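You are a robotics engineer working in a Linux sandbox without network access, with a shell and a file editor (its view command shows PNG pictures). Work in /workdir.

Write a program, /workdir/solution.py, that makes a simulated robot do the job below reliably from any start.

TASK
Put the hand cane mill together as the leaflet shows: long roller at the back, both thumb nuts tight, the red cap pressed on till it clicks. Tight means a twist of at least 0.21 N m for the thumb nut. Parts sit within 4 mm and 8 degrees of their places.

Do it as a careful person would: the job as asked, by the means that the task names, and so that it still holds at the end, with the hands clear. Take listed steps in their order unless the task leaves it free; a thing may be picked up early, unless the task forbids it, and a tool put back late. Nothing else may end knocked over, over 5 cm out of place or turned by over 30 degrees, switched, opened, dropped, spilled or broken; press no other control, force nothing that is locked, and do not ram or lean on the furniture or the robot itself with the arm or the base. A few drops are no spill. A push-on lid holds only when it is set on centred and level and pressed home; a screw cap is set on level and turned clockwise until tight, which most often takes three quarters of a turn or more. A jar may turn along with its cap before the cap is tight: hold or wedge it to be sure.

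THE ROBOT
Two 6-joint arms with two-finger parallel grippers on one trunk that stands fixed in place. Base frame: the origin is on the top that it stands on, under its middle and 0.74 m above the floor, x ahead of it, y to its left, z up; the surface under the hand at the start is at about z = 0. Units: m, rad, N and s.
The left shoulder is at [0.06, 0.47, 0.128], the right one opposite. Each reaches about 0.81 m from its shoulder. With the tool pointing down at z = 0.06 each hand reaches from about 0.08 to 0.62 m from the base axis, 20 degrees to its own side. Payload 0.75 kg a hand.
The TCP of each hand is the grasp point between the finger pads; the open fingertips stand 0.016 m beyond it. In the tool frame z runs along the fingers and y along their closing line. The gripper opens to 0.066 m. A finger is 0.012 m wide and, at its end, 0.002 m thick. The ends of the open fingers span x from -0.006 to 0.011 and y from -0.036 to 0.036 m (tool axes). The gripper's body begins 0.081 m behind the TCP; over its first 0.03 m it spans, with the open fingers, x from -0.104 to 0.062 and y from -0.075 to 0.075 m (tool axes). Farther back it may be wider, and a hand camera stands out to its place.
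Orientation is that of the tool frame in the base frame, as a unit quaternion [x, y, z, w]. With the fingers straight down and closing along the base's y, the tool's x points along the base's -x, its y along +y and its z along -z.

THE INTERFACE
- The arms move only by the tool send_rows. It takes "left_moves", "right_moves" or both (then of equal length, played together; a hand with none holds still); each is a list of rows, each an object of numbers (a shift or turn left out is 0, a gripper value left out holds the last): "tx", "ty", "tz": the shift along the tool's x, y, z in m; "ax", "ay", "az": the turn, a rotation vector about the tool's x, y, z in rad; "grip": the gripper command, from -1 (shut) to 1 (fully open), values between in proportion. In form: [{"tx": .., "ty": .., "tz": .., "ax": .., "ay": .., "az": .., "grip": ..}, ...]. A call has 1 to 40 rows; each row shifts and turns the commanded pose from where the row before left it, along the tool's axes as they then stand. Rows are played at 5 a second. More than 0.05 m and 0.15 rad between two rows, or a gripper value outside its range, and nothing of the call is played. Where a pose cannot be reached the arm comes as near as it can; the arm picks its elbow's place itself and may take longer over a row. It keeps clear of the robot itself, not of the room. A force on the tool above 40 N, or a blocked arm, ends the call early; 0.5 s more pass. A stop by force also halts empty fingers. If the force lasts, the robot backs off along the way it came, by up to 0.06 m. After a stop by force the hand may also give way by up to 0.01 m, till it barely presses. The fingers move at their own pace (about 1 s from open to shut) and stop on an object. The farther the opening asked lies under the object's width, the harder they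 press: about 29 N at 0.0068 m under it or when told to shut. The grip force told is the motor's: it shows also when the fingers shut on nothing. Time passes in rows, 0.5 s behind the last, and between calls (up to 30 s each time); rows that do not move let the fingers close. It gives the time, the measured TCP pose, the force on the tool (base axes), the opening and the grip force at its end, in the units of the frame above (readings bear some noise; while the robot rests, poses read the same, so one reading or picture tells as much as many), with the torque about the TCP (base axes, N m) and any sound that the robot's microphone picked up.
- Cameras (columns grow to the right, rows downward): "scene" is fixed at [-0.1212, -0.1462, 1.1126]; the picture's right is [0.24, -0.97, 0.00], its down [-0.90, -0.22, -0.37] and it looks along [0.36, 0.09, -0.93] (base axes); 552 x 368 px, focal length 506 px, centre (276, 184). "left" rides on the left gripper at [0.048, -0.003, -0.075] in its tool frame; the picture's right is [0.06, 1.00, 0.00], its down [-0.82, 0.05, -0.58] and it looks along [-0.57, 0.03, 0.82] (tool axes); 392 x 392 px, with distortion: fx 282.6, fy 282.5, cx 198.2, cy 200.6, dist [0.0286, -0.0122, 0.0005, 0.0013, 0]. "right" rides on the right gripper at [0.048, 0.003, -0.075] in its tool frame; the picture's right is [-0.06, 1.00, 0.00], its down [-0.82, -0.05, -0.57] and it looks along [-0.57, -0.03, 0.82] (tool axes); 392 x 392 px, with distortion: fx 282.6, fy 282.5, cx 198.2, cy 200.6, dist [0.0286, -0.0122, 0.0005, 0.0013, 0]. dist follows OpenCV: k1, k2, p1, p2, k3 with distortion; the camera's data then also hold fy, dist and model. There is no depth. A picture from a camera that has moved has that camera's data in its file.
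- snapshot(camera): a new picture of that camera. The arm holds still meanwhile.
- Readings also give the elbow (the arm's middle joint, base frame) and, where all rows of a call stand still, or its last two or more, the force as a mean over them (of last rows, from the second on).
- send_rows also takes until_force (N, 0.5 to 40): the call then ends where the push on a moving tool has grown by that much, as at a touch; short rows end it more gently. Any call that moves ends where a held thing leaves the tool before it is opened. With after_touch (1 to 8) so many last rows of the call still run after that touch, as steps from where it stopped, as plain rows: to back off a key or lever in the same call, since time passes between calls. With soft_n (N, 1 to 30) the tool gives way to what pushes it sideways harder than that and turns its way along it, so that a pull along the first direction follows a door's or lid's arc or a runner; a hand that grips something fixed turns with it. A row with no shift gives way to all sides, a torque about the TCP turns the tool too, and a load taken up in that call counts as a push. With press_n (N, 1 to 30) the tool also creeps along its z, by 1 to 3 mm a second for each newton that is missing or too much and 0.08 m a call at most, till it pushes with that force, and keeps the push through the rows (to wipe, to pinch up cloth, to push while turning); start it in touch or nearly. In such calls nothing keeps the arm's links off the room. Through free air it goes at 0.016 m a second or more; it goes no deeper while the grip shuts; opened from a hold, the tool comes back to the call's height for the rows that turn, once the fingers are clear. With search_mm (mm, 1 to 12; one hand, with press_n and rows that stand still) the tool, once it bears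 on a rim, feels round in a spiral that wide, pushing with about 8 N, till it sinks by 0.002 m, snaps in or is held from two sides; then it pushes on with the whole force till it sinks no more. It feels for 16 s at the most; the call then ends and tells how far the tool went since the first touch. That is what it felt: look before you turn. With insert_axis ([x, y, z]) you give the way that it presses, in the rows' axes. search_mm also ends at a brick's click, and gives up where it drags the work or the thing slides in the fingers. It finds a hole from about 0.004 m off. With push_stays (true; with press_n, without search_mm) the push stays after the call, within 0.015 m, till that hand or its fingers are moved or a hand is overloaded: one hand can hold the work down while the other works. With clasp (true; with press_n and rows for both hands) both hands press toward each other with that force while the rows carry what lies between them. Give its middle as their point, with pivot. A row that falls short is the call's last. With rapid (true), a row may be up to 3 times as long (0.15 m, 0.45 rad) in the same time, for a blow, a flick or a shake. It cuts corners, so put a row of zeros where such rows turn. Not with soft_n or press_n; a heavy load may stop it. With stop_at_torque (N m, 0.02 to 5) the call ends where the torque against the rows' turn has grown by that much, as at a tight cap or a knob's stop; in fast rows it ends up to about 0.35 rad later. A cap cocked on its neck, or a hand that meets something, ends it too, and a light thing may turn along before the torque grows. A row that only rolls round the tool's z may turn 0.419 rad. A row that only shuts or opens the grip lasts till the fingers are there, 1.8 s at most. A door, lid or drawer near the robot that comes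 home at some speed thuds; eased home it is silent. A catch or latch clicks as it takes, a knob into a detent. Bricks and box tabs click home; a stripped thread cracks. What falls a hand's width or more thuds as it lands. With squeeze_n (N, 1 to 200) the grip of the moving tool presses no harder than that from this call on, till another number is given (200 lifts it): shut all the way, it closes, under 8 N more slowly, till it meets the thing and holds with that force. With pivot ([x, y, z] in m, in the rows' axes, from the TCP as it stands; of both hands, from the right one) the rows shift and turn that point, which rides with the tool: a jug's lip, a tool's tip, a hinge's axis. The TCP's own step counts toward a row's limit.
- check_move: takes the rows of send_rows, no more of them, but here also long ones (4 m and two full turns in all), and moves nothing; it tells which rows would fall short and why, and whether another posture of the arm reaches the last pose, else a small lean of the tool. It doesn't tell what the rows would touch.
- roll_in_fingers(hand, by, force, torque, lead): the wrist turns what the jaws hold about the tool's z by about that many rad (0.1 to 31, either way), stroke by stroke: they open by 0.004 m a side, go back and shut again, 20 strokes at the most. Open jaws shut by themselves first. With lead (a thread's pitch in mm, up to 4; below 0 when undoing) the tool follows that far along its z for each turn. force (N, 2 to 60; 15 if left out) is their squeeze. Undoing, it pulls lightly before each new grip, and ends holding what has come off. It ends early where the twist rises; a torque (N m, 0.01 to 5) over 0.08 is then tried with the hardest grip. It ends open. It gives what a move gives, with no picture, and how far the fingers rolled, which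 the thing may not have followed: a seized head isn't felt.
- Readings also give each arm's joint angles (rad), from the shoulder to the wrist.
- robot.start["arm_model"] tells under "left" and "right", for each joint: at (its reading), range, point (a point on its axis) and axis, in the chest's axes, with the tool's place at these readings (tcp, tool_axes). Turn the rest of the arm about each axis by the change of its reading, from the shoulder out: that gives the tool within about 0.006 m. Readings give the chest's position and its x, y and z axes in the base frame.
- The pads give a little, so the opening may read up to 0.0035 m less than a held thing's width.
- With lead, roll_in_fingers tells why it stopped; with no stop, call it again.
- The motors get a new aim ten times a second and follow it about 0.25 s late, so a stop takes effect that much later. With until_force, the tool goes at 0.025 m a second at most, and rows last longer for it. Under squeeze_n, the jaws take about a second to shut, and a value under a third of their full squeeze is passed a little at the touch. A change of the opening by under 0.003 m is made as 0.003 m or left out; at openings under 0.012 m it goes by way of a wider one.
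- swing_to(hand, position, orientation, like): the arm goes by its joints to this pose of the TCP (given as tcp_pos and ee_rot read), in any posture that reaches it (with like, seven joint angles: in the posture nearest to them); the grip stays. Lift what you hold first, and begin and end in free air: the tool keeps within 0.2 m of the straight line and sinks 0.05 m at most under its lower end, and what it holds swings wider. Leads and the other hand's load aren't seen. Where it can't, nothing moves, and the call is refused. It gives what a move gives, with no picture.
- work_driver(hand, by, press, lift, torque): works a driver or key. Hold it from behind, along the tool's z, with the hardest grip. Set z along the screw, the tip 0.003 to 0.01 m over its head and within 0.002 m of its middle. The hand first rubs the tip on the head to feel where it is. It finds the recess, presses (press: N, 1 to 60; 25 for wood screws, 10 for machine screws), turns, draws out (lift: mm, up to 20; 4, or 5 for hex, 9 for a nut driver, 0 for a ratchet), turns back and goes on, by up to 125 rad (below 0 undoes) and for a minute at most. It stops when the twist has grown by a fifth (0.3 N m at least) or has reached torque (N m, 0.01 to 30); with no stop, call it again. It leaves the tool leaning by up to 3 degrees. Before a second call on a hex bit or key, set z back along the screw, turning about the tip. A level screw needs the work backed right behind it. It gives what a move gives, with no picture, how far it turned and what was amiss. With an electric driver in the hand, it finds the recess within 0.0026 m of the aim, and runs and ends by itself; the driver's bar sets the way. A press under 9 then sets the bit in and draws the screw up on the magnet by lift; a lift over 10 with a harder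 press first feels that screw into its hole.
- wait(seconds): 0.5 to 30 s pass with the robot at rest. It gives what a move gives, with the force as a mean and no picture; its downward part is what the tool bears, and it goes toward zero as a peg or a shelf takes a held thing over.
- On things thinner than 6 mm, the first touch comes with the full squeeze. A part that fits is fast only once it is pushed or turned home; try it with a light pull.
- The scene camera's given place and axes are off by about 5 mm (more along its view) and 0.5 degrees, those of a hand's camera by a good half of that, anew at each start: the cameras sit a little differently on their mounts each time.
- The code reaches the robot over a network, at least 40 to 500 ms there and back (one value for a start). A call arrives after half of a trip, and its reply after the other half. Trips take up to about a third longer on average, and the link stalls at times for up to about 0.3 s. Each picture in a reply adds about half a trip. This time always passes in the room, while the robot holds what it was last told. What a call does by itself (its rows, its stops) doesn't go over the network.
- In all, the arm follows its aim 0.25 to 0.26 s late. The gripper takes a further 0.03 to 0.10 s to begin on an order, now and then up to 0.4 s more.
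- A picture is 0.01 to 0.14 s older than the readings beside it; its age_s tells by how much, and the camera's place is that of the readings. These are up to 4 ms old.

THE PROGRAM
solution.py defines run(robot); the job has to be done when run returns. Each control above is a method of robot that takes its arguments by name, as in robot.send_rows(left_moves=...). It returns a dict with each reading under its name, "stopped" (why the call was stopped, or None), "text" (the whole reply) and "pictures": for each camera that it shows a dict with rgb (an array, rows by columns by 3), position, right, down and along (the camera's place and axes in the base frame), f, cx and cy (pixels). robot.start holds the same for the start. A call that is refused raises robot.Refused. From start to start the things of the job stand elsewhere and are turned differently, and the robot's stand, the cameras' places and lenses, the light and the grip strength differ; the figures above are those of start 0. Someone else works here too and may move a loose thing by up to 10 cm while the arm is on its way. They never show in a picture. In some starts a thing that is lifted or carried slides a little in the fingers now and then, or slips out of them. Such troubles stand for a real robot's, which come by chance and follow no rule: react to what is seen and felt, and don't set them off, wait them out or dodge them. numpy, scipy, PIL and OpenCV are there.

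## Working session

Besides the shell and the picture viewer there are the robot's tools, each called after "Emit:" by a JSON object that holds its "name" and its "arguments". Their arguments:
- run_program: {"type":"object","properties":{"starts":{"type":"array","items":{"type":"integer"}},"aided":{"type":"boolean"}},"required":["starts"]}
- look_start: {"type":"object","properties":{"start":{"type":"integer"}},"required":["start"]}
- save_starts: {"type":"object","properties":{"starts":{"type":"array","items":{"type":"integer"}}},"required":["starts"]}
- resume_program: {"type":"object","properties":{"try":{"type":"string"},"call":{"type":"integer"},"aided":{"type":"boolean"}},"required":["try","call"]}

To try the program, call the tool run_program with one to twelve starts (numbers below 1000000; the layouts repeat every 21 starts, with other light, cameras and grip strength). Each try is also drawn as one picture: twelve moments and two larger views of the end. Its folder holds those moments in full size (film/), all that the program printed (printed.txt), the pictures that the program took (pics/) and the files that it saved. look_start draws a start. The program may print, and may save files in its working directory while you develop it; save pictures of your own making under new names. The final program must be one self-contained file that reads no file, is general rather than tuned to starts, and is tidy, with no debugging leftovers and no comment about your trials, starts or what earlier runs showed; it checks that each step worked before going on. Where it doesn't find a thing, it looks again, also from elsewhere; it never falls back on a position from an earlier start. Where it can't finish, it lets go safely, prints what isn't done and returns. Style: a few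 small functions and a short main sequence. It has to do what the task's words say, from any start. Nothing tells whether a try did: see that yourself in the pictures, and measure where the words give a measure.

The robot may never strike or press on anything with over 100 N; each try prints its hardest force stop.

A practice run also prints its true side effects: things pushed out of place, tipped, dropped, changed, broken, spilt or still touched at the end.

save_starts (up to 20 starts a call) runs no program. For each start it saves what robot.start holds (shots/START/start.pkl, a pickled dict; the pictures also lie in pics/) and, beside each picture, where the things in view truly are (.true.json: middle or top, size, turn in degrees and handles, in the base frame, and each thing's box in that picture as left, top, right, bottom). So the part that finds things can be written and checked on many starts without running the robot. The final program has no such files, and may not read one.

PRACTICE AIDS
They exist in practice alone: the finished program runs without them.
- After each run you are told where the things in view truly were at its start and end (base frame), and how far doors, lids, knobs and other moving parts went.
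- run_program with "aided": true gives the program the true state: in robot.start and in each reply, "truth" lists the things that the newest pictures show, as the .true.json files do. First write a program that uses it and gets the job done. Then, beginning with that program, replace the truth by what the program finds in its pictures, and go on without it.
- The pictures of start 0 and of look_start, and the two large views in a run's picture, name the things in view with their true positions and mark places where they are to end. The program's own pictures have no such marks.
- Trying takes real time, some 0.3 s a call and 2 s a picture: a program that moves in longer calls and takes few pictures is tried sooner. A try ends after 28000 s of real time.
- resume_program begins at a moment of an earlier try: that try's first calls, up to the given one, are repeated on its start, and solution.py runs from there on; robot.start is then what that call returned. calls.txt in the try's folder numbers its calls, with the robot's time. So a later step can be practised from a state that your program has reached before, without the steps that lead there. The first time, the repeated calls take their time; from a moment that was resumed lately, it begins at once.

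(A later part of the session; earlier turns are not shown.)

```bash
cd /workdir; cat src/j_hands.py
```

```text
# ---------------------------------------------------------------- looking closely

def square_end(top):
    corners = [(np.array([corner, corner * [1, 1, 0] + [0, 0, 88]]), ANY) for corner in square(10, top - 1)]
    return Shape(Solid(np.r_[square(9.9, 87), square(9.9, top - 1), square(8, top)]), marks=[(square(9, top), ANY), *corners])


# The turns to try, as step and end in degrees: first for a part's outline, then for its square alone.
UNSURE_TURNS = {'plate': (180, 360), 'gear': (10, 30), 'drive gear': (10, 30)}
SQUARES = {'gear': (faces(15, [(square(10.5, 15), DARK)]), 30), 'drive gear': (faces(24, [(square(10.5, 24), DARK)]), 30),
           'short roller': (square_end(104), 5), 'long roller': (square_end(128.5), 5)}
SLIDES = np.array([nudge((x, 0, z, 0, swing * DEG, 0)) for x in range(-5, 6) for z in np.arange(-4.5, 17, 1.5)
                   for swing in np.arange(-6, 6.1, 1.5)])


def outlook(bench, arm, goal, shape, pose, enough):
    """The tool's pose, level with a goal and as near to it as can be, from which enough points of a shape's outline show."""
    back, obstacles = unit(goal[:3, 0] * [1, 1, 0]), bench.obstacles(arm)

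    def merit(stop):
        if stop is not goal and not (arm.reaches(stop, 0.03) and clearance(arm.bodies(arm.solve(stop)), obstacles) > 8):
            return -np.inf
        load = [(arm.held.shape, stop @ arm.grasp)] if arm.held else []
        return min(enough, len(arm.preview(stop).edges(shape, pose, load)[0])) - norm(stop - goal)

    shifts = [*np.outer((-70, -40, 40, 70, 100, 130), back), *np.outer((-70, -45, 45, 70), np.cross(back, (0, 0, 1)))]
    return max([goal] + [frame(shift) @ goal for shift in shifts], key=merit)


def sight(bench, arm, thing, span, sigma):
    """Corrects a loose thing's pose from a new picture; the first one also settles which way it is turned."""
    view, screens, unsure = arm.look(), bench.standing(thing), not (thing.known or thing.swings)
    guesses = turns(thing.pose, *UNSURE_TURNS[thing.name]) if unsure and thing.name in UNSURE_TURNS else [thing.pose]
    found = max((refit(view, thing.shape, guess, span, sigma, screens) for guess in guesses), key=lambda found: found.quality)
    log('SIGHT', thing.name, round(found.quality, 2), found.count, found.pose[:3, 3] - thing.pose[:3, 3])
    if found.quality < (0.3 if thing.name in ROLLERS else 0.36):
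        thing.give_up()
    thing.pose, thing.known = found.pose, True
    if unsure and thing.name in SQUARES:
        shape, step = SQUARES[thing.name]
        log('SQUARE', np.array([evidence([view], shape, pose, screens) for pose in turns(thing.pose, step, 90)]).round(1))
        thing.pose = max(turns(thing.pose, step, 90), key=lambda pose: evidence([view], shape, pose, screens))


def check_load(bench, arm, view):
    """Corrects where the thing sits in the fingers, in which it may slide and swing. False if that doesn't show."""
    thing, pad, screens = arm.held, arm.pose @ frame(PAD), bench.standing()
    if not arm.holding:
        raise Trouble('the %s left the fingers' % thing.name)

    def refine(guess, swing=0):
        start = pad @ frame(turn=(0, swing * DEG, 0)) @ inv(pad) @ guess
        return fit([view], thing.shape, guess, (1.2, .3, 1.2, .01, .1 if arm.bumped else .03, .03), pad, start, (4, 3, 2, 2), screens)

    def merit(other):
        change = gap(pad, other.pose @ inv(found.pose) @ pad)
        return other.quality - 0.003 * norm(change[:3]) - 0.005 * min(30, norm(change[3:]) / DEG)

    found = refine(arm.pose @ arm.first_grasp)
    if arm.bumped:
        other = max((refine(arm.pose @ arm.first_grasp, swing) for swing in (-7, 7)), key=merit)
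        found = other if other.quality > found.quality + 0.03 else found
    for good, swings in ((0.6, range(-26, 27, 13)), (0.45, range(-91, 92, 13))):
        if found.quality < good:
            hinges = [pad @ frame(turn=(0, swing * DEG, 0)) for swing in swings]
            other = max((refine(guess) for hinge in hinges for guess in search(
                view, thing.shape, hinge @ inv(pad) @ arm.load, hinge @ SLIDES @ inv(hinge), 3, screens)), key=merit)
            log('  alt', round(found.quality, 2), round(other.quality, 2), gap(pad, other.pose @ inv(found.pose) @ pad) / UNITS)
            if merit(other) > found.quality + 0.06:
                found, arm.first_grasp = other, inv(arm.pose) @ other.pose
    log('LOAD', thing.name, round(found.quality, 2), gap(pad, found.pose @ inv(arm.load) @ pad) / UNITS, round(arm.width, 1))
    arm.grasp = inv(arm.pose) @ found.pose
    return found.quality > 0.38


def check_mill(bench, arm, view, span):
    """Corrects where the mill stands, if enough of it shows."""
    screens = [(thing.shape, arm.load if thing is arm.held else thing.pose) for thing in bench.things
               if not thing.fitted and thing is not bench.foot]
    found = refit(view, bench.mill(), bench.foot.pose, span, (2, 2, 1.5, .008, .008, .008), screens)
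    log('MILL', round(found.quality, 2), found.count, gap(bench.foot.pose, found.pose) / UNITS)
    if found.count > 80:
        if found.quality < 0.3:
            bench.foot.give_up()
        bench.move_mill(found.pose)


def astray(arm, seat):
    """How far the load is from a seat, along the base's axes."""
    return (arm.load - seat)[:3, 3]


def watch(bench, arm, place, span=10):
    """Looks at the load and at the mill, and tells how far the load is from its place."""
    view = arm.look()
    check_mill(bench, arm, view, span)
    shown, end = check_load(bench, arm, view), bench.foot.pose @ place @ inv(arm.grasp)
    log('SEEN', gap(bench.foot.pose @ place, arm.load) / UNITS)
    askew = arm.held.name == 'nut' and tilt_of(arm.grasp) < np.pi - 6.5 * DEG
    if askew or not (shown and arm.reaches(end) and clearance(arm.bodies(arm.solve(end))[:3], bench.standing() + FIXTURES) > -2):
        raise Trouble('the %s has shifted too far in the fingers' % arm.held.name)
    return astray(arm, bench.foot.pose @ place)


# ---------------------------------------------------------------- taking

def approach(bench, plan, goal):
    """Brings an open hand over the thing, and plans anew if that turns out to stand otherwise than was thought."""
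    for _ in range(4):
        arm, thing = plan.arm, plan.thing
        log('PLAN', thing.name, arm.side, round(plan.cost, 1), 'lean', round(180 - tilt_of(plan.grasp) / DEG), thing.middle)
        before, over = thing.pose, frame(50 * way_out(bench, thing.shape, thing.pose)) @ thing.pose @ plan.grip
        bench.park(bench.other(arm))
        arm.grip(opening(thing, 34))
        stop = outlook(bench, arm, over, thing.shape, thing.pose, 140) if thing.swings else over
        log('OUTLOOK', (stop - over)[:2, 3])
        bench.travel(arm, stop)
        sight(bench, arm, thing, 25, (6, 6, 1.5, .012, .012, .1))
        if norm(thing.pose[:3, 3] - before[:3, 3]) < 10 and norm(gap(before, thing.pose)[3:]) < 5 * DEG:
            if stop is not over:
                bench.travel(arm, above(thing.pose @ plan.grip, 50))
            return plan
        plan = plan_move(bench, thing, goal)
        if not plan.arm:
            break
    raise Trouble('no way to take the %s to its place' % thing.name)


def close_on(bench, plan):
    """Lowers the fingers round the thing, checking where it is on the way, and shuts them."""
    arm, thing, way = plan.arm, plan.thing, way_out(bench, plan.thing.shape, plan.thing.pose)
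    arm.grip(opening(thing, 14))
    clear = min(40, (thing.top - apply(thing.pose @ plan.grip, PAD)[2] + 11) / way[2])
    for distance, pace, sigma in ((clear, 10, 2), (0, 4, 1)):
        arm.move(frame(distance * way) @ thing.pose @ plan.grip, pace)
        sight(bench, arm, thing, 8, (sigma, sigma, 1.2, .007, .007, .04))
    for tries_left in (2, 1, 0):
        miss = gap(frame(PAD), inv(arm.pose) @ thing.pose @ plan.grip @ frame(PAD))
        if norm(miss[:3]) < 1.3 or not tries_left:
            break
        arm.move(thing.pose @ plan.grip, 2)
    log('miss', miss / UNITS)
    if norm(miss[:3]) > 4.5:
        raise Trouble('the fingers do not get round the %s' % thing.name)
    miss *= [1, 0, 1, 0, 1, not thing.hold.flats]
    arm.held, arm.grasp = thing, frame(PAD) @ nudge(miss) @ frame(-PAD) @ plan.grasp
    arm.first_grasp, arm.bumped = arm.grasp, False
    arm.grip(0)


def lift_clear(bench, arm):
    """Raises the hand till its load is well free of everything, or as far as it can go."""
    way = way_out(bench, arm.held.shape, arm.load)
    if way is not UP:
        arm.move(above(arm.pose, 8), 4, free=False)
        arm.move(frame(55 * way) @ arm.pose, 4, free=False)
    free = next((rise for rise in range(0, 150, 10)
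                 if clearance([(arm.held.shape, above(arm.load, rise))], bench.standing()) > 0), 0)
    goal = next(filter(arm.reaches, (above(arm.pose, rise) for rise in range(free + 35, 0, -5))), None)
    if goal is not None:
        arm.move(goal, 6, free=False)


def check_square(arm):
    """Lets a roller go if the fingers' width tells that it stands turned otherwise, or lies the other way round."""
    thing, excess = arm.held, arm.width - arm.held.hold.width
    log('FLATS', arm.width)
    if not -2 < excess < (3.7 if thing.lying else 1):
        pose = end_for_end(thing.shape, thing.pose) if thing.lying else thing.pose @ spin(45 * DEG)
        let_go(arm)
        thing.pose, thing.known = pose, True
        raise Trouble('the fingers are not on the flats of the roller')


def take(bench, plan, goal):
    """Picks a thing up; a roller that lies swings upright between the fingers. Returns the plan that was followed."""
    plan = approach(bench, plan, goal)
    arm, thing = plan.arm, plan.thing
    close_on(bench, plan)
    if thing.name in ROLLERS:
        check_square(arm)
    if thing.swings:
        arc = [hinged(thing, plan.grasp, part) for part in np.linspace(0, 1, 10)]
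        arm.grip(0, newtons=6)
        arm.follow([angles for a, b in zip(arc, arc[1:]) for angles in arm.line(b, a)], 5, free=False)
        arm.grip(0)
    lift_clear(bench, arm)
    check_load(bench, arm, arm.look())
    if thing.name in ROLLERS and arm.width > thing.hold.width + 1:
        raise Trouble('the fingers hold the roller by its corners')
    return plan


# ---------------------------------------------------------------- placing

STIRS = 1.2, 1.8, 2.4, 3
PECKS = np.r_[np.zeros((2, 2)), circle(1.5, 0, sides=4)[[0, 2, 1, 3], :2]]


def steered(arm, shift, turn):
    """The tool's pose once the wrist alone, whose joints stick least, has shifted the load sideways and turned it."""
    wrist = apply(arm.pose, -LINKS[5])
    x, y, z = arm.load[:3, 3] - wrist
    return frame(wrist, ((turn * x - shift[1]) / z, (shift[0] + turn * y) / z, turn)) @ frame(-wrist) @ arm.pose


def hover(arm, pose):
    """Brings the load to a pose from a little over it, so that the joints are set for going on down."""
    goal = pose @ inv(arm.grasp)
    arm.follow(arm.line(above(goal, 2.5)) + arm.line(goal, above(goal, 2.5)), 3, not arm.bumped)


def sink(arm, seat, step, steer):
    """Lowers the load by a step, steering it over the seat if asked to. Tells by how much it fell short."""
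    miss = astray(arm, seat)[:2]
    goal = steered(arm, -0.7 * miss * (norm(miss) > 0.6), 0.7 * yaw_of(seat @ inv(arm.load))) if steer else arm.pose
    arm.creep([above(goal, -step)], 3)
    return (arm.pose - goal)[2, 3] + step


def stir(arm, radius):
    """Moves the load round a small circle, twisting it to and fro."""
    ring, twist = circle(radius, 0, sides=8)[:, :2], min(0.03, 0.6 / arm.held.shape.radius) * 2 / radius
    arm.creep([steered(arm, (x, y), twist * x * y) for x, y in (*ring, ring[0], (0, 0))], 1.3)
    arm.bumped = True


def lower(arm, seat, ledges, depth, end=-6, mouth=np.inf):
    """Lowers the load to a height over its seat; False if it comes to stand before that.

    Down to the mouth it is steered. Near ledges and under depth it goes in short steps; over depth it is stirred where it catches.
    """
    lag, ease, stirs, caught = 0, np.inf, 0, np.inf
    while (height := astray(arm, seat)[2]) > end:
        log('  at', astray(arm, seat), 'F', arm.force, 'strain', round(arm.force[2] - ease + lag, 1), round(lag, 1), true_of(arm))
        if arm.force[2] - ease + lag < (5.5 if height > depth else 9):
            step = np.clip(height - max([depth] + [ledge + 2.5 for ledge in ledges if ledge < height + 3.5]), 1.1, 8)
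            lag = max(0, lag + sink(arm, seat, step, height > mouth - 1.5))
            if ease == np.inf or step > 3 and lag < 2:
                lag, ease = 0, arm.force[2]
            continue
        stirs, caught = stirs * (height > caught - 3), height
        if height < depth or stirs == len(STIRS):
            return False
        stir(arm, STIRS[stirs])
        log('  stirred', STIRS[stirs])
        lag, stirs = 0, stirs + 1
    return True


def insert(bench, arm, place, ledges, depth=4):
    """Works the load down to within depth of its place on the foot, or till it clicks; the last ledge is the mouth."""
    at, clicks = np.array([0, 0, ledges[0]]), arm.clicks
    for aside in PECKS:
        aimed, guided = frame((*aside, 0)) @ place, at[2] + 9 < ledges[-1]
        hover(arm, frame(at * [guided, guided, 1] + [0, 0, 7]) @ bench.foot.pose @ aimed)
        if lower(arm, bench.foot.pose @ aimed, ledges, depth, ledges[-1] + 4, ledges[-1]):
            watch(bench, arm, place)
            lower(arm, bench.foot.pose @ aimed, ledges, depth, mouth=ledges[-1])
        at = watch(bench, arm, place)
        log('PECK', arm.held.name, aside, 'IN' if at[2] < depth else 'stuck', at, true_of(arm))
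        if at[2] < depth or arm.clicks > clicks:
            return
    raise Trouble('the %s does not go in' % arm.held.name)


def let_go(arm):
    """Opens the fingers and draws them up past the thing, which it returns."""
    thing, pose = arm.held, arm.load
    arm.grip(opening(thing, 8))
    thing.pose, thing.known, arm.held = pose, False, None
    arm.move(above(arm.pose, min(45, thing.top - arm.lowest + 15)), 5, free=False)
    return thing


def set_down(bench, arm, seat):
    """Puts the load on the table."""
    bench.travel(arm, above(seat, 16) @ inv(arm.grasp))
    check_load(bench, arm, arm.look())
    arm.move(above(seat, 9) @ inv(arm.grasp), 3)
    lower(arm, seat, [], 12, mouth=3)
    thing = let_go(arm)
    sight(bench, arm, thing, 15, (3, 3, 2, .02, .02, .05))


def put_aside(bench, arm):
    """Sets the load down on the free spot that is easiest to get to: upright if it can, else as it hangs."""
    lift_clear(bench, arm)
    check_load(bench, arm, arm.look())
    thing, obstacles, spots = arm.held, bench.standing() + FIXTURES, free_spots(bench, arm.held)[:20]
    for attitude in (np.eye(4), arm.load):
        seats = [resting(thing.shape, spin(turn * DEG) @ attitude, spot) for spot in spots for turn in range(0, 360, 30)]
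        plan = cheapest(Plan(effort(arm, [above(seat, 7) @ inv(arm.grasp)], 40 * UP, opening(thing, 8), obstacles), seat=seat)
                        for seat in roomy(bench, thing, seats))
        if plan.cost < np.inf:
            bench.park(bench.other(arm))
            return set_down(bench, arm, plan.seat)
    raise Trouble('no room to put the %s down' % thing.name)


def shift(bench, thing, goal):
    """Moves a loose thing to a goal on the table."""
    log('SHIFT', thing.name, thing.middle)
    plan = plan_move(bench, thing, goal)
    if not plan.arm:
        raise Trouble('no way to move the %s' % thing.name)
    plan = take(bench, plan, goal)
    set_down(bench, plan.arm, plan.seat)


def make_room(bench, thing):
    """Moves the neighbour that is most in the way of taking a thing, if there is one; True if so."""
    neighbours = [other for other in bench.loose() if other is not thing and norm(other.middle - thing.middle) < 150]
    costs = [cheapest(takings(bench, thing, other)).cost for other in neighbours]
    if not neighbours or min(costs) + 6 >= cheapest(takings(bench, thing)).cost:
        return False
    neighbour = neighbours[np.argmin(costs)]
    shift(bench, neighbour, on_table(bench, [spot for spot in free_spots(bench, neighbour) if norm(spot - thing.middle) > 130][:6]))
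    return True


def hand_over(bench, thing, goal, limit):
    """Stands a thing where it is easier to take on; failing that, lays it down or just moves it there. True if it can."""
    spots = free_spots(bench, thing)
    stop = stopover(bench, thing, [on_table(bench, [spot]) for spot in spots[:12]], goal, limit - 3)
    if not stop and limit == np.inf and not thing.swings:
        stops = [on_its_side(bench, spot, turn * DEG) for spot in spots[:5] for turn in range(0, 360, 45)]
        elsewhere = as_it_rests(bench, [spot for spot in spots if norm((spot - thing.middle)[:2]) > 50][:4])
        stop = (stopover(bench, thing, stops * (thing.upturned or thing.lying), on_table(bench, spots[:3]), limit)
                or plan_move(bench, thing, elsewhere).arm and elsewhere)
    if stop:
        shift(bench, thing, stop)
    return bool(stop)


def fetch(bench, things, goal):
    """Takes the handiest of some things, after moving it or a neighbour if that is needed. Returns the plan."""
    for _ in range(5):
        plan = cheapest(plan_move(bench, thing, goal) for thing in things)
        if plan.cost < 20 or not (make_room(bench, plan.thing) or hand_over(bench, plan.thing, goal, plan.cost)):
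            if plan.arm:
                return take(bench, plan, goal)
            break
    plan.thing.lost = True
    raise Trouble('no way to take the %s to its place' % plan.thing.name)
```

```bash
cd /workdir; cat src/k_job.py src/i_plan.py
```

```text
# ---------------------------------------------------------------- putting parts on

THREAD_PITCH = 1.25
FREE_RUN = 31
TIGHT = 0.36
JOURNALS = 10.6
ROCKS = [(0, 0), (-3, 1), (-3, -1), (3, 1), (3, -1), (0, 1.5), (0, -1.5)]


def leave(bench, arm, place, proud=0):
    """Lets the load go, and checks that it sits in its place, or at most so much over it."""
    thing = let_go(arm)
    view = arm.look()
    check_mill(bench, arm, view, 10)
    seat = above(bench.foot.pose @ place, proud / 2)
    found = refit(view, thing.shape, seat, 8, (1.5, 1.5, 2 + proud / 2, .02, .02, .06), bench.standing(thing))
    thing.pose, miss = found.pose, gap(seat, found.pose)
    log('RESULT', thing.name, round(found.quality, 2), miss / UNITS, tr(thing.name))
    if found.quality < 0.25 or norm(miss[:3]) > 3.5 + proud / 2 or norm(miss[3:5]) > (5 + proud) * DEG:
        raise Trouble('the %s does not sit in its place' % thing.name)
    return thing


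def slip_on(bench, arm, place, ledges):
    insert(bench, arm, place, ledges)
    return leave(bench, arm, place)


def rock_on(bench, arm, place, ledges):
    """Lowers the plate over the studs; where it catches on the three journals, tilts it to meet them one by one."""
    insert(bench, arm, place, ledges, depth=JOURNALS + 5)
    for rock in ROCKS * 3:
        seat = bench.foot.pose @ place
        low, high = np.sort(apply(inv(seat) @ arm.load, [(x, 0, 0) for x, _ in STUDS])[:, 2])
        if high < 4:
            return leave(bench, arm, place)
        log('ROCK', rock, round(low, 1), round(high, 1), tr('short roller'), tr('long roller'))
        seat, height = (seat @ frame(turn=np.radians([*rock, 0])), JOURNALS + 4) if low > 4 else (seat, min(high, JOURNALS + 4))
        hover(arm, frame((*astray(arm, seat)[:2], height)) @ seat)
        lower(arm, seat, [JOURNALS, 6], 1.8)
        watch(bench, arm, place)
    raise Trouble('the plate does not go down')


def wrist_range(bench, arm):
    """The wrist's angles between which the hand can roll where it is."""
    obstacles = bench.obstacles(arm)

    def free(angle):
        angles = np.r_[arm.joints[:5], angle]
        return clearance(arm.bodies(angles, opening(arm.held, 11))[:1], obstacles) > 2 and arm.base_room(angles) > 0

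    return [[arm.angles[5], *itertools.takewhile(free, np.linspace(arm.angles[5], end, 30))][-1] for end in (-2.75, 2.75)]


def grip_anew(arm, axis, angle, squeeze=8):
    """Lets the nut go, brings the tool back onto its axis and the wrist to an angle, and holds the nut again."""
    arm.grip(opening(arm.held, 11))
    arm.send([axis @ spin(yaw_of(inv(axis) @ arm.aim))])
    arm.roll(angle - arm.angles[5], 0.41)
    arm.grip(opening(arm.held, -squeeze))
    if arm.width < opening(arm.held, -3.6):
        raise Trouble('the nut left the fingers')


def tighten(arm):
    """Turns on in small steps till the twist is well over what is asked for; False if it stays low."""
    arm.grip(0)
    twists, width = [], arm.width
    while len(twists) < 14 and max(twists, default=0) < TIGHT and arm.width > width - 2:
        arm.roll(0.05, 0.1)
        twists.append(arm.twist)
    log('TIGHTEN', np.array(twists), width, arm.width)
    return np.mean(sorted(twists)[-2:]) > TIGHT - 0.07


def screw_on(bench, arm, place, ledges):
    """Sets a nut on its stud, runs it down in strokes of the wrist, slowly toward the end, and tightens it."""
    insert(bench, arm, place, ledges, depth=11.5)
    (first, last), turned = wrist_range(bench, arm), 0
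    log('RANGE', first, last)
    arm.rezero()
    axis = arm.aim @ frame((0, 0, 3))
    arm.send([axis])
    while turned < 2 * FREE_RUN and last - first > 1:
        before, (most, step) = arm.angles[5], (FREE_RUN - turned, 0.41) if turned < FREE_RUN - 1 else (3.8, 0.1)
        free = arm.roll(min(last - before, most), step, stop_at_torque=0.15)
        stroke = arm.angles[5] - before
        turned, axis = turned + stroke, axis @ frame((0, 0, stroke * THREAD_PITCH / (2 * np.pi)))
        log('  stroke', round(turned, 1), free, arm.twist, arm.force, (arm.pose - bench.foot.pose @ place)[:3, 3], arm.width, tr('nut'))
        grip_anew(arm, axis, first, 4 if turned < FREE_RUN - 1 else 8)
        if free and turned < FREE_RUN + 12:
            continue
        if tighten(arm):
            break
        grip_anew(arm, axis, first)
    else:
        let_go(arm)
        raise Lost('a nut does not get tight')
    if turned < FREE_RUN / 2:
        print('A nut is tight before it is down on the plate.')
    return let_go(arm)


def plan_press(bench, thing, top):
    """The handiest arm and tool pose for putting the ends of the shut fingers on a point of a thing."""
    obstacles = bench.standing(thing) + FIXTURES
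    poses = [frame(top) @ tool_axes(heading * DEG, lean) @ frame((-3.2 - 4 * np.sign(lean), 0, -FINGER[0][4]))
             for heading in range(0, 360, 15) for lean in LEANS]
    return min(itertools.product(bench.arms, poses), key=lambda pair: effort(pair[0], [pair[1]], 22 * UP, 0, obstacles))


def press_on(bench, arm, place, ledges):
    """Sets the cap on its pin, and presses on it with shut fingers till it clicks."""
    clicks = sum(arm.clicks for arm in bench.arms)
    insert(bench, arm, place, ledges, depth=6.5)
    cap = leave(bench, arm, place, proud=5)
    arm, pose = plan_press(bench, cap, apply(bench.foot.pose @ place, (0, 0, cap.shape.height + 2)))
    touch = inv(bench.foot.pose) @ pose
    bench.park(bench.other(arm))
    arm.grip(0)
    bench.travel(arm, above(pose, 20))
    for newtons in (18, 24, 28, 30):
        check_mill(bench, arm, arm.look(), 20)
        arm.move(above(bench.foot.pose @ touch, 9), 4)
        arm.move(bench.foot.pose @ touch, 2, free=False)
        arm.press(newtons)
        arm.move(above(arm.pose, 22), 4, free=False)
        log('  cap', tr('cap'))
        if sum(arm.clicks for arm in bench.arms) > clicks:
            return cap
    raise Trouble('the cap does not click')


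# ---------------------------------------------------------------- the job

# Where a kind of part goes on the foot, the heights over that at which it may catch, its turns, and how it is put on.
Step = namedtuple('Step', 'name spots height ledges turns put', defaults=(None, slip_on))
STEPS = [Step('cup', [CUP_SEAT], 16, [14]),
         Step('bush', BEARINGS, 16.5, [13.5]),
         Step('short roller', BEARINGS[1:], 21, [57.4, 18], range(15, 360, 30)),
         Step('long roller', BEARINGS[:1], 21, [57.4, 18], range(0, 360, 90)),
         Step('spacer', STUDS, 30, [91]),
         Step('plate', [(0, PLATE_Y)], 99, [62, 50.5, 26, 22], [0], rock_on),
         Step('nut', STUDS, 107, [14], put=screw_on),
         Step('drive gear', BEARINGS[:1], 109.7, [51.3, 39.8], range(0, 360, 90)),
         Step('gear', BEARINGS[1:], 109.7, [15.3], range(15, 360, 30)),
         Step('crank', BEARINGS[:1], 133.7, [27.3, 15.8], [0]),
         Step('cap', BEARINGS[:1], 150, [12.5], put=press_on)]


def fitted_at(bench, names, place):
    """The part with one of the names that has been put on the foot over or under a place, if any."""
    return next((thing for thing in bench.things if thing.fitted and thing.name in names
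                 and norm((inv(bench.foot.pose) @ thing.pose - place)[:2, 3]) < 10), None)


def empty_places(bench, step):
    places = [frame((*spot, step.height)) for spot in step.spots]
    return [place for place in places if not fitted_at(bench, [step.name], place)]


def seats_for(bench, step, thing):
    """The poses that a thing may take on the mill; a gear's square hole has to match its roller's square."""
    for place in empty_places(bench, step):
        base = bench.foot.pose @ place
        for seat in [base @ spin(turn * DEG) for turn in step.turns] if step.turns else upright(thing, base):
            if step.name != 'gear' or abs(wrap(yaw_of(inv(fitted_at(bench, ROLLERS, place).pose) @ seat), np.pi / 2)) < 15 * DEG:
                yield seat


def carry_over(bench, arm, place, rise):
    """Brings the load over its place, by way of a pose from which the mill shows if it doesn't from there."""
    goal = above(bench.foot.pose @ place, rise) @ inv(arm.grasp)
    stop = outlook(bench, arm, goal, bench.mill(), bench.foot.pose, 250)
    if stop is not goal:
        log('OUTLOOK', (stop - goal)[:2, 3])
        bench.travel(arm, stop)
        watch(bench, arm, place, 20)
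    bench.travel(arm, above(bench.foot.pose @ place, rise) @ inv(arm.grasp))
    watch(bench, arm, place, 20)


def fit_part(bench, step):
    """Puts one part of a step on the mill; one that is on the foot but not in its place comes first."""
    things = bench.loose(step.name)
    amiss = [thing for thing in things if bench.foot.shape.distance(apply(inv(bench.foot.pose), [thing.middle]) * [1, 1, 0])[0] < 5]
    plan = fetch(bench, amiss or things, Goal(partial(seats_for, bench, step), step.ledges[0] + 15, step.put is screw_on))
    arm, place = plan.arm, inv(bench.foot.pose) @ plan.seat
    carry_over(bench, arm, place, step.ledges[0] + 12)
    thing = step.put(bench, arm, place, step.ledges)
    thing.pose, thing.fitted = bench.foot.pose @ place, True


def landing(bench, shape, pose):
    """Where a shape would come to rest if it sank straight down."""
    while clearance([(shape, pose)], bench.standing() + FIXTURES) > 6:
        pose = above(pose, -4)
    return above(pose, -3)


def recover(bench):
    """Finds what has been lost, and empties the hands."""
    for arm in bench.arms:
        if arm.held:
            arm.grip(0)
        if arm.held and not arm.holding:
            arm.held.pose, arm.held.lost = landing(bench, arm.held.shape, arm.load), True
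            arm.held = None
    for thing in [thing for thing in bench.things if thing.lost]:
        look_again(bench, thing)
    for arm in bench.arms:
        if arm.held:
            put_aside(bench, arm)


def carry_out(bench, step):
    """Puts all parts of a step on the mill; after trouble it starts afresh, and rather in another posture."""
    for arm in bench.arms:
        arm.mishaps.clear()
    for _ in range(len(step.spots) + 10):
        try:
            recover(bench)
            log('=====', step.name, checkpoint(bench))
            fit_part(bench, step)
        except (Trouble, bench.robot.Refused) as trouble:
            print('Trouble with the %s: %s.' % (step.name, trouble))
            log('TROUBLE', trouble)
            for arm in bench.arms:
                arm.mishaps.append(arm.pose)
        if not empty_places(bench, step):
            return
    raise Lost('the %s is not in its place' % step.name)


def release(arm):
    """Lowers the load till it stands on whatever is under it, and lets it go."""
    seat = resting(arm.held.shape, arm.load, apply(arm.load, arm.held.shape.core) * [1, 1, 0])
    with suppress(Trouble):
        lower(arm, seat, [], np.inf)
    let_go(arm)


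def withdraw(bench):
    """Sets down what a hand still holds, and takes both hands clear."""
    for arm in bench.arms:
        for action in (partial(put_aside, bench), release):
            with suppress(Trouble, bench.robot.Refused):
                if arm.held:
                    action(arm)
    for arm in bench.arms:
        with suppress(Trouble, bench.robot.Refused):
            bench.park(arm)


def run(robot):
    bench, steps = Bench(robot), list(STEPS)
    try:
        explore(bench)
        while steps:
            carry_out(bench, steps[0])
            steps.pop(0)
        print('The mill is put together.')
    except (Lost, Trouble, robot.Refused) as trouble:
        print('Stopped: %s. Not done: %s.' % (trouble, ', '.join(step.name for step in steps)))
    withdraw(bench)


# ---------------------------------------------------------------- choosing an arm and a grip

# seats: gives the poses at which a thing may end; rise: the height that it is lowered from.
Goal = namedtuple('Goal', 'seats rise coaxial', defaults=(45, False))
# grip: the tool's pose on the thing as it rests; grasp: the thing's pose in the tool once it is lifted.
Plan = namedtuple('Plan', 'cost arm thing grip grasp seat', defaults=(None,) * 5)
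LEANS = np.radians([0, 12, 24, 36, 45, -12, -24, -36])
LOW_LEANS = np.radians([0, 12, 24, 36, 45, 55])
SIDE_LEANS = np.outer((1, -1), np.radians([24, 36, 41, 45, 50, 54, 70, 90, 110, 130])).ravel()
DEEP = PAD - [0, 0, 3]


def tipped(thing, angle):
    """The pose of a thing that lies, when its top end has been raised till it leans by the angle."""
    pose = spin(np.arctan2(thing.pose[1, 2], thing.pose[0, 2]), thing.pose[:3, 3]) @ frame(turn=(0, angle, 0))
    return above(pose, thing.bottom - apply(pose, thing.shape.points)[:, 2].min())


def hinged(thing, grasp, part):
    """The tool's pose on a roller that has swung part of the way up between the fingers, to end in the given grasp."""
    tool, point = tipped(thing, 0) @ inv(grasp), apply(inv(grasp), DEEP)
    return frame(apply(tipped(thing, (1 - part) * tilt_of(thing.pose)), point) - apply(tool, DEEP)) @ tool


def grasps(hold, leans, headings, point):
    """Poses of a thing in the tool, with a point between the fingers on its axis."""
    for lean, heading in itertools.product(leans, headings):
        height = hold.tips + (FINGER[0][4] - point[2]) * np.cos(lean) + 5 * np.sin(abs(lean))
        yield inv(frame((0, 0, height)) @ tool_axes(heading * DEG, lean) @ frame(-point))


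def grips(thing, coaxial, leans):
    """The ways to take a thing, each as the tool poses that it passes in doing so, and the grasp that results."""
    hold, flip = thing.hold, frame((0, 0, thing.shape.height), (0, np.pi, 0))
    if thing.swings:
        return [([hinged(thing, grasp, part) for part in (0, 1 / 3, 1)], grasp)
                for grasp in grasps(hold, leans, hold.headings[:2], PAD)]
    leans, point = ([0], PAD * [0, 1, 1]) if coaxial else (SIDE_LEANS, DEEP) if thing.lying else (leans, PAD)
    options = [grasp @ flip if thing.upturned else grasp for grasp in grasps(hold, leans, hold.headings, point)]
    poses = [thing.pose, thing.pose @ flip] if thing.name == 'spacer' else [thing.pose]
    return [([pose @ inv(grasp)], grasp) for pose in poses for grasp in options]


def way_out(bench, shape, pose):
    """The direction from which a thing is taken: from above, or slanting from outside if it has got under the plate."""
    top = apply(pose, shape.points)[:, 2].max()
    roof = [(thing.shape, thing.pose) for thing in bench.things if thing.fitted and thing.bottom > top + 10]
    if not roof or all(clearance([(shape, above(pose, rise))], roof) > 3 for rise in range(20, 140, 10)):
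        return UP
    side = np.sign(apply(inv(bench.foot.pose) @ pose, shape.core)[1] - PLATE_Y)
    return unit(side * bench.foot.pose[:3, 1] + 0.5 * UP)


def effort(arm, poses, away, width, obstacles, floor=0):
    """How awkward it is to work at the first of some tool poses, pass the others and draw away; infinite if it can't be done."""
    work, poses = poses[0], [*poses, frame(away) @ poses[-1]]
    if work[2, 2] > -0.53 or apply(work, hand(width).points)[:, 2].min() < floor - 2:
        return np.inf
    if not all(arm.reaches(pose, 0.08) for pose in poses):
        return np.inf
    angles = [arm.solve(pose) for pose in poses]
    room = min(clearance(arm.bodies(joints, width)[:3], obstacles) for joints in angles)
    if room < 1.5:
        return np.inf
    failures = sum(norm((work - pose)[:2, 3]) < 25 and abs(work - pose)[:3, :3].max() < 0.3 for pose in arm.mishaps)
    return ((np.pi - tilt_of(work)) / (15 * DEG) + 10 * abs(work[2, 1]) + 8 * max(0, 1.0 - min(joints[2] for joints in angles))
            + 0.4 * abs(angles[0][5]) + 30 / (room + 3) + 0.4 * max(0, 15 - arm.base_room(angles[0])) + 2.5 * failures)


def opening(thing, margin):
    return min(OPEN, thing.hold.width + margin)


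def cheapest(plans):
    return min(plans, key=lambda plan: plan.cost, default=Plan(np.inf))


def takings(bench, thing, omit=None, coaxial=False):
    """The ways to take a thing, with how awkward each is."""
    obstacles, floor, way = bench.standing(thing, omit) + FIXTURES, min(thing.bottom, 2), way_out(bench, thing.shape, thing.pose)
    return [Plan(effort(arm, tools, 50 * way, opening(thing, 14), obstacles, floor), arm, thing, inv(thing.pose) @ tools[0], grasp)
            for tools, grasp in grips(thing, coaxial, LEANS if way is UP else LOW_LEANS) for arm in bench.arms]


def plan_move(bench, thing, goal):
    """The least awkward way to take a thing to its goal."""
    best, known, obstacles, seats = Plan(np.inf, thing=thing), {}, bench.standing(thing) + FIXTURES, list(goal.seats(thing))
    for plan in sorted(takings(bench, thing, coaxial=goal.coaxial), key=lambda plan: plan.cost):
        for seat in seats if plan.cost < best.cost else ():
            pose = seat @ inv(plan.grasp)
            key = plan.arm, *np.round(pose[:3] * [20, 20, 20, .3]).ravel()
            if key not in known:
                known[key] = effort(plan.arm, [pose], goal.rise * UP, opening(thing, 8), obstacles)
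            best = cheapest([best, plan._replace(cost=plan.cost + 1.5 * known[key], seat=seat)])
    return best


def upright(thing, place):
    """Poses at which a thing stands at a place, at any turn."""
    return turns(place @ spin(yaw_of(inv(place) @ (tipped(thing, 0) if thing.lying else thing.pose))), 15)


def roomy(bench, thing, seats):
    """Those of some seats on the table at which a thing keeps clear of all others."""
    obstacles = bench.standing(thing) + FIXTURES
    return [seat for seat in seats if clearance([(thing.shape, above(seat, 10))], obstacles) > 12]


def on_table(bench, spots):
    return Goal(lambda thing: roomy(bench, thing, [seat for spot in spots for seat in upright(thing, frame(spot))]))


def as_it_rests(bench, spots):
    return Goal(lambda thing: roomy(bench, thing, [resting(thing.shape, spin(turn * DEG) @ thing.pose, spot)
                                                   for spot in spots for turn in range(0, 360, 30)]))


def on_its_side(bench, spot, direction):
    def seats(thing):
        poses = [resting(thing.shape, attitude, spot) for attitude in turns(spin(direction) @ frame(turn=(0, np.pi / 2, 0)), 15)]
        heights = np.array([apply(pose, thing.shape.core)[2] for pose in poses])
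        return roomy(bench, thing, itertools.compress(poses, heights < heights.min() + 1))

    return Goal(seats)


def free_spots(bench, thing):
    """Free places on the table, well apart, those that both arms reach best first."""
    spots, chosen = np.mgrid[60:480:20, -400:401:20, :1].reshape(3, -1).T, []
    room = (np.min([distances(bench.standing(thing) + FIXTURES, spots + [0, 0, z], 100) for z in (5, 20)], 0)
            - min(30, norm(thing.shape.points[:, :2], axis=1).max()))
    reach = np.max([norm(spots[:, :2] - arm.shoulder[:2], axis=1) for arm in bench.arms], 0)
    order = np.argsort(np.maximum(reach, 500) - 1.5 * np.minimum(room, 60))
    for spot in spots[order[room[order] > 20]]:
        if all(norm(spot - other) > 50 for other in chosen) and on_table(bench, [spot]).seats(thing):
            chosen.append(spot)
    return chosen


def stopover(bench, thing, stops, goal, limit):
    """That one of the stops, if any, by way of which a thing gets to its goal less awkwardly than the limit."""
    home, best = thing.pose, None
    for stop in stops:
        there = plan_move(bench, thing, stop)
        if there.cost < limit:
            thing.pose = there.seat
            cost = max(there.cost, plan_move(bench, thing, goal).cost)
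            thing.pose = home
            if cost < limit:
                best, limit = stop, cost
        if limit < 14:
            break
    return best
```

```bash
cd /workdir; ls runs/052_start92 runs/052_start92/state | head -40; grep -n "DROP\|TROUBLE\|CANDIDATE\|EXAMINE" runs/052_start92/log.txt | head -30; sed -n 112,126p runs/052_start92/calls.txt; cat src/e_arm.py
```

```text
runs/052_start92:
calls.pkl
calls.txt
dbg
film.png
log.txt
printed.txt
solution.py
state

runs/052_start92/state:
104.pkl
1053.pkl
1142.pkl
1183.pkl
1230.pkl
1382.pkl
1415.pkl
1449.pkl
1502.pkl
1580.pkl
1727.pkl
1851.pkl
1975.pkl
2099.pkl
2223.pkl
2347.pkl
2471.pkl
2595.pkl
2719.pkl
2843.pkl
307.pkl
338.pkl
375.pkl
426.pkl
478.pkl
539.pkl
616.pkl
656.pkl
705.pkl
24:c117 #4 DROP cup
27:c121 #6 TROUBLE the cup left the fingers
28:c242 #6 CANDIDATE 3.2 [203.5  594.25  16.  ] 90
29:c252 #10 EXAMINE cup [203.5  594.25  16.  ] 0.23 244 [191.64 603.24  -0.85] 129
30:c252 #10 CANDIDATE 3.2 [283.03 594.27  16.  ] 90
31:c261 #14 EXAMINE cup [283.03 594.27  16.  ] 0.27 319 [281.26 598.97  -1.02] 85
394:c631 #104 DROP spacer
397:c635 #106 TROUBLE the spacer left the fingers
398:c648 #106 CANDIDATE 8.6 [ 321.41 -131.63   34.5 ] 0
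399:c656 #110 EXAMINE spacer [ 321.41 -131.63   34.5 ] 0.75 421 [ 322.85 -130.37   31.33] 180
612:c855 #156 DROP nut
614:c859 #158 TROUBLE the nut left the fingers
615:c872 #158 CANDIDATE 3.4 [254.97 -89.71 114.4 ] 0
616:c880 #162 EXAMINE nut [254.97 -89.71 114.4 ] 0.62 309 [256.08 -88.54 110.15] 2
673:c949 #174 TROUBLE the nut is not where it should be
675:c964 #174 CANDIDATE 9.3 [402.23 -20.15  11.  ] 0
676:c972 #178 EXAMINE nut [402.23 -20.15  11.  ] 0.69 400 [403.92 -18.58   6.42] 3
775:c1159 #205 DROP drive gear
777:c1163 #207 TROUBLE the drive gear left the fingers
778:c1175 #207 CANDIDATE 3.0 [ 245.26 -185.52  109.3 ] 0
779:c1183 #211 EXAMINE drive gear [ 245.26 -185.52  109.3 ] 0.72 505 [ 245.48 -194.12  120.71] 27
841:c1242 #227 DROP gear
844:c1246 #229 TROUBLE the gear left the fingers
845:c1259 #229 CANDIDATE 3.9 [ 222.06 -265.79   25.5 ] 90
846:c1267 #233 EXAMINE gear [ 222.06 -265.79   25.5 ] 0.25 332 [ 228.79 -253.41   10.21] 106
847:c1267 #233 CANDIDATE 3.6 [ 244.67 -265.     25.5 ] 90
848:c1276 #237 EXAMINE gear [ 244.67 -265.     25.5 ] 0.3 463 [ 240.81 -250.95   10.68] 108
849:c1276 #237 CANDIDATE 3.1 [ 212.19 -256.04   51.9 ] 90
850:c1285 #241 EXAMINE gear [ 212.19 -256.04   51.9 ] 0.36 492 [ 224.59 -268.85   44.74] 54
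852:c1301 #241 CANDIDATE 4.4 [ 297.37 -120.23   25.5 ] 90
112 302.4 s snapshot
113 303.6 s send_rows
114 310.0 s send_rows
115 310.1 s snapshot
116 318.9 s send_rows
117 325.7 s send_rows
118 327.5 s send_rows
119 328.9 s send_rows
120 332.5 s send_rows
121 332.5 s snapshot
122 333.4 s send_rows
123 337.8 s send_rows
124 339.8 s send_rows
125 348.5 s send_rows
126 349.4 s send_rows


# ---------------------------------------------------------------- arms

LINKS = np.array([[0, 0, 0], [60, 0, 300], [0, 0, 300], [0, 0, 0], [0, 0, 0], [0, 0, 200]])
AXES = np.eye(3)[[2, 1, 1, 2, 1, 2]]
LOWEST = np.array([-2.9, -1.7, 0.42, -2.9, 0.3, -2.9])
HIGHEST = np.array([2.9, 1.15, 2.95, 2.9, 2.14, 2.9])
WRIST = np.array([0, 0, 0, 1, 1, 1])
OPEN = 66
PAD = np.array([3, 0, 13])


def swivel(turn):
    """A turn about the tool's x and y that leaves the fingertips where they are."""
    return frame(PAD, (*turn, 0)) @ frame(-PAD)


class Arm:
    """One arm. Its poses are true ones; the offsets of its joint readings and their friction are allowed for."""

    def __init__(self, robot, side):
        self.robot, self.side = robot, side
        self.shoulder = np.array([60, 470 if side == 'left' else -470, 128])
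        self.zero, self.shift, self.way, self.clicks = np.zeros(6), np.zeros(3), np.ones(6), 0
        self.read(robot.start)
        self.aim, self.drift = self.pose, np.zeros(6)
        self.mount = inv(self.pose) @ camera_pose(robot.start['pictures'][side])
        self.held = self.grasp = self.first_grasp = self.bumped = None
        self.mishaps = []

    def chain(self, angles):
        """The frames of the six joints, and of the tool."""
        poses = [frame(self.shoulder)]
        for angle, axis, link in zip(angles, AXES, LINKS):
            poses.append(poses[-1] @ frame(turn=axis * angle))
            poses[-1][:3, 3] += poses[-1][:3, :3] @ link
        return poses

    def forward(self, angles):
        return self.chain(angles)[-1]

    def solve(self, pose):
        """Joint angles for a tool pose, elbow up; None beyond the arm's length."""
        wrist = pose[:3, 3] - LINKS[5, 2] * pose[:3, 2] - self.shoulder
        upper, fore, kink = norm(LINKS[1]), LINKS[2, 2], np.arctan2(LINKS[1, 0], LINKS[1, 2])
        cosine = (wrist @ wrist - upper ** 2 - fore ** 2) / (2 * upper * fore)
        if abs(cosine) > 1:
            return None
        bend, waist = np.arccos(cosine), np.arctan2(wrist[1], wrist[0])
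        lift = np.arctan2(norm(wrist[:2]), wrist[2]) - np.arctan2(fore * np.sin(bend), upper + fore * cosine) - kink
        rest = inv(spin(waist) @ frame(turn=(0, lift + bend + kink, 0))) @ pose
        return np.array([waist, lift, bend + kink, np.arctan2(rest[1, 2], rest[0, 2]), tilt_of(rest),
                         np.arctan2(rest[2, 1], -rest[2, 0])])

    def base_room(self, angles):
        """How far the hand is from the zone round the arm's own base that the robot keeps it out of."""
        points = apply(self.forward(angles - self.zero), [(0, 39, -94), (0, -39, -94), (0, 31, -33), (0, -31, -33)])
        return (norm(np.maximum(points - [*self.shoulder[:2], 52], [-np.inf, -np.inf, 0]), axis=1) - [157, 157, 147, 147]).min()

    def reaches(self, pose, margin=0):
        angles = self.solve(pose)
        return (angles is not None and np.minimum(angles - self.zero - LOWEST, HIGHEST - angles + self.zero).min() > margin
                and self.base_room(angles) > 0)

    @property
    def joints(self):
        return self.angles + self.zero

    @property
    def pose(self):
        return self.forward(self.joints)

    @property
    def load(self):
        """The pose of the thing in the fingers."""
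        return self.pose @ self.grasp

    @property
    def holding(self):
        return self.held is not None and self.width > self.held.hold.width - 6

    @property
    def lowest(self):
        return min(apply(pose, shape.points)[:, 2].min() for shape, pose in self.bodies(self.joints))

    def camera(self, angles, errors):
        """Where the camera is at the given readings if joints, shoulder and camera are off by further errors."""
        return frame(errors[6:9]) @ self.forward(angles + self.zero + errors[:6]) @ swivel(errors[9:]) @ self.mount

    def correct(self, errors):
        self.zero, self.mount = self.zero + errors[:6], swivel(errors[9:]) @ self.mount
        self.shift, self.shoulder, self.aim = self.shift + errors[6:9], self.shoulder + errors[6:9], frame(errors[6:9]) @ self.aim

    def read(self, reply):
        pose = frame(np.array(reply[self.side + '_tcp_pos']) * 1000 + self.shift,
                     Rotation.from_quat(reply[self.side + '_ee_rot']).as_rotvec())
        self.angles = self.solve(pose)
        self.width = reply[self.side + '_grip_width'] * 1000
        self.force, self.twist = np.array(reply[self.side + '_contact_force']), reply[self.side + '_torque'][2]
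        self.clicks += any(sound in str(reply.get('heard')) for sound in ('click', 'snap'))
        self.reply = reply

    def lag(self, angles, way):
        """How far each joint's aim must lead the joint to move it the given way, against weight and friction."""
        poses = self.chain(angles)
        elbow, wrist, tool = (apply(inv(poses[1]), poses[k][:3, 3])[0] / 1000 for k in (2, 3, 6))
        load = 0.9 * elbow + wrist + 0.5 * tool
        sag = np.array([0, -23 * load, -16 * (wrist + 0.5 * tool - 1.5 * elbow), 0, -20 * (tool - wrist), 0])
        friction = np.array([2.3, 4 + 12 * abs(load), 7.3, 2.3, 3.8, 2])
        return (sag + way * friction) / 1000 + self.drift

    def send(self, aims, **options):
        """Plays rows through the given aims of the tool. False if the robot stopped short."""
        first = gap(self.aim, aims[0])
        count = int(max(norm(first[:3]) / 40, norm(first[3:5]) / 0.1)) + 1
        aims = [self.aim @ nudge(first * k / count) for k in range(1, count)] + aims
        for batch in (aims[k:k + 40] for k in range(0, len(aims), 40)):
            steps = np.round([gap(a, b) * [.001, .001, .001, 1, 1, 1] for a, b in zip([self.aim, *batch], batch)], 8)
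            rows = [dict(zip(('tx', 'ty', 'tz', 'ax', 'ay', 'az'), step)) for step in steps.tolist()]
            self.read(self.robot.send_rows(**{self.side + '_moves': rows}, **options))
            self.aim = batch[-1]
            if self.reply['stopped'] or 'out of reach' in self.reply['text']:
                self.rezero()
                return False
        return True

    def rezero(self):
        """Gives the robot a known aim that leaves the arm where it is."""
        self.aim, self.drift = self.forward(self.angles + self.lag(self.angles, 0) - self.drift), np.zeros(6)
        with suppress(self.robot.Refused):
            self.read(self.robot.swing_to(hand=self.side, position=((self.aim[:3, 3] - self.shift) / 1000).tolist(),
                                          orientation=Rotation.from_matrix(self.aim[:3, :3]).as_quat().tolist(),
                                          like=self.reply[self.side + '_joint angles']))

    def follow(self, path, pace=30, free=True):
        """Moves through joint angles at about pace mm a row. In free air it learns from where it ends."""
        here, lead, aims = self.joints, self.solve(self.aim) - self.angles, []
        moved = np.zeros(6, bool)
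        for there in path:
            change = there - here
            rows = int(max(norm(gap(self.forward(here), self.forward(there))[:3]) / pace,
                           abs(change).sum() / (0.004 * pace))) + 1
            turning = (change * self.way > 4e-4) | (abs(change) > 15e-4)
            moved |= turning
            self.way = np.where(turning, np.sign(change), self.way)
            for k in range(1, rows + 1):
                angles = np.where(moved, here + change * k / rows - self.zero, self.angles)
                aims.append(self.forward(angles + np.where(moved, self.lag(angles, self.way), lead)))
            here = there
        self.play(aims)
        log('FAR', free, (self.pose - self.forward(here))[:3, 3]) if norm((self.pose - self.forward(here))[:3, 3]) > 7 else 0
        if free and norm((self.pose - self.forward(here))[:3, 3]) > 11:
            self.rezero()
        elif free:
            self.drift += 0.4 * moved * (self.solve(self.aim) - self.angles - self.lag(self.angles, self.way))

    def creep(self, poses, pace):
        """Shifts the aim by as much as some near poses are from the tool, so that a push that it has is kept."""
        here, aim, aims = self.joints, self.solve(self.aim), []
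        for pose in poses:
            there, rows = self.line(pose, pose)[0], int(norm((pose - self.forward(here))[:3, 3]) / pace) + 1
            way = np.where(abs(there - here) * WRIST > 3e-4, np.sign(there - here), self.way)
            aim = aim + 0.6 * (self.lag(here, way) - self.lag(here, self.way))
            aims += [self.forward(aim + (there - here) * k / rows) for k in range(1, rows + 1)]
            aim, here, self.way = aim + there - here, there, way
        self.play(aims)

    def play(self, aims):
        if not self.send(aims + 2 * aims[-1:]):
            raise Trouble('the %s arm stopped short' % self.side)

    def line(self, goal, start=None):
        """Joint angles along the straight way to a pose."""
        start = self.pose if start is None else start
        step = gap(start, goal)
        count = int(max(norm(step[:3]) / 15, norm(step[3:]) / 0.1)) + 1
        path = [self.solve(start @ nudge(step * k / count)) for k in range(1, count + 1)]
        if any(angles is None for angles in path):
            raise Trouble('a pose is out of reach')
        return path

    def move(self, goal, pace=8, free=True):
        self.follow(self.line(goal), pace, free)

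    def roll(self, by, step, **options):
        """Turns the wrist alone, clockwise as seen from behind it. False if the robot stopped short."""
        count = int(abs(by) / step) + 1
        return self.send([self.aim @ spin(by * k / count) for k in range(1, count + 1)], **options)

    def press(self, newtons):
        """Pushes straight down for some seconds, and eases off."""
        self.read(self.robot.send_rows(**{self.side + '_moves': [{}] * 20}, press_n=newtons,
                                       insert_axis=(-self.pose[2, :3]).tolist()))
        log('  PRESS', newtons, self.force, self.pose[:3, 3])
        self.rezero()

    def grip(self, width, newtons=200):
        row = {'grip': float(np.clip(2 * width / OPEN - 1, -1, 1))}
        for _ in range(2):
            self.read(self.robot.send_rows(**{self.side + '_moves': [row]}, squeeze_n=newtons))
            if not self.reply['stopped']:
                return
            self.rezero()

    def bodies(self, angles, width=None):
        """The arm's links and its load as (shape, pose)."""
        poses = self.chain(angles)
        parts = [(hand(round(width or self.width)), poses[6]), (UPPER_ARM, poses[2] @ frame(-LINKS[1])),
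                 (FOREARM, poses[3] @ frame(-LINKS[2]))]
        return parts + [(self.held.shape, poses[6] @ self.grasp)] if self.held else parts

    def view(self, picture, pose):
        return View(picture, pose @ self.mount, [(Shape(*fingers(self.width)), pose)])

    def preview(self, pose):
        """A view that tells what would be in the picture from a pose."""
        return self.view(self.robot.start['pictures'][self.side], pose)

    def look(self):
        view = self.view(self.robot.snapshot(camera=self.side)['pictures'][self.side], self.pose)
        view.arm, view.angles = self, self.angles
        return view
```

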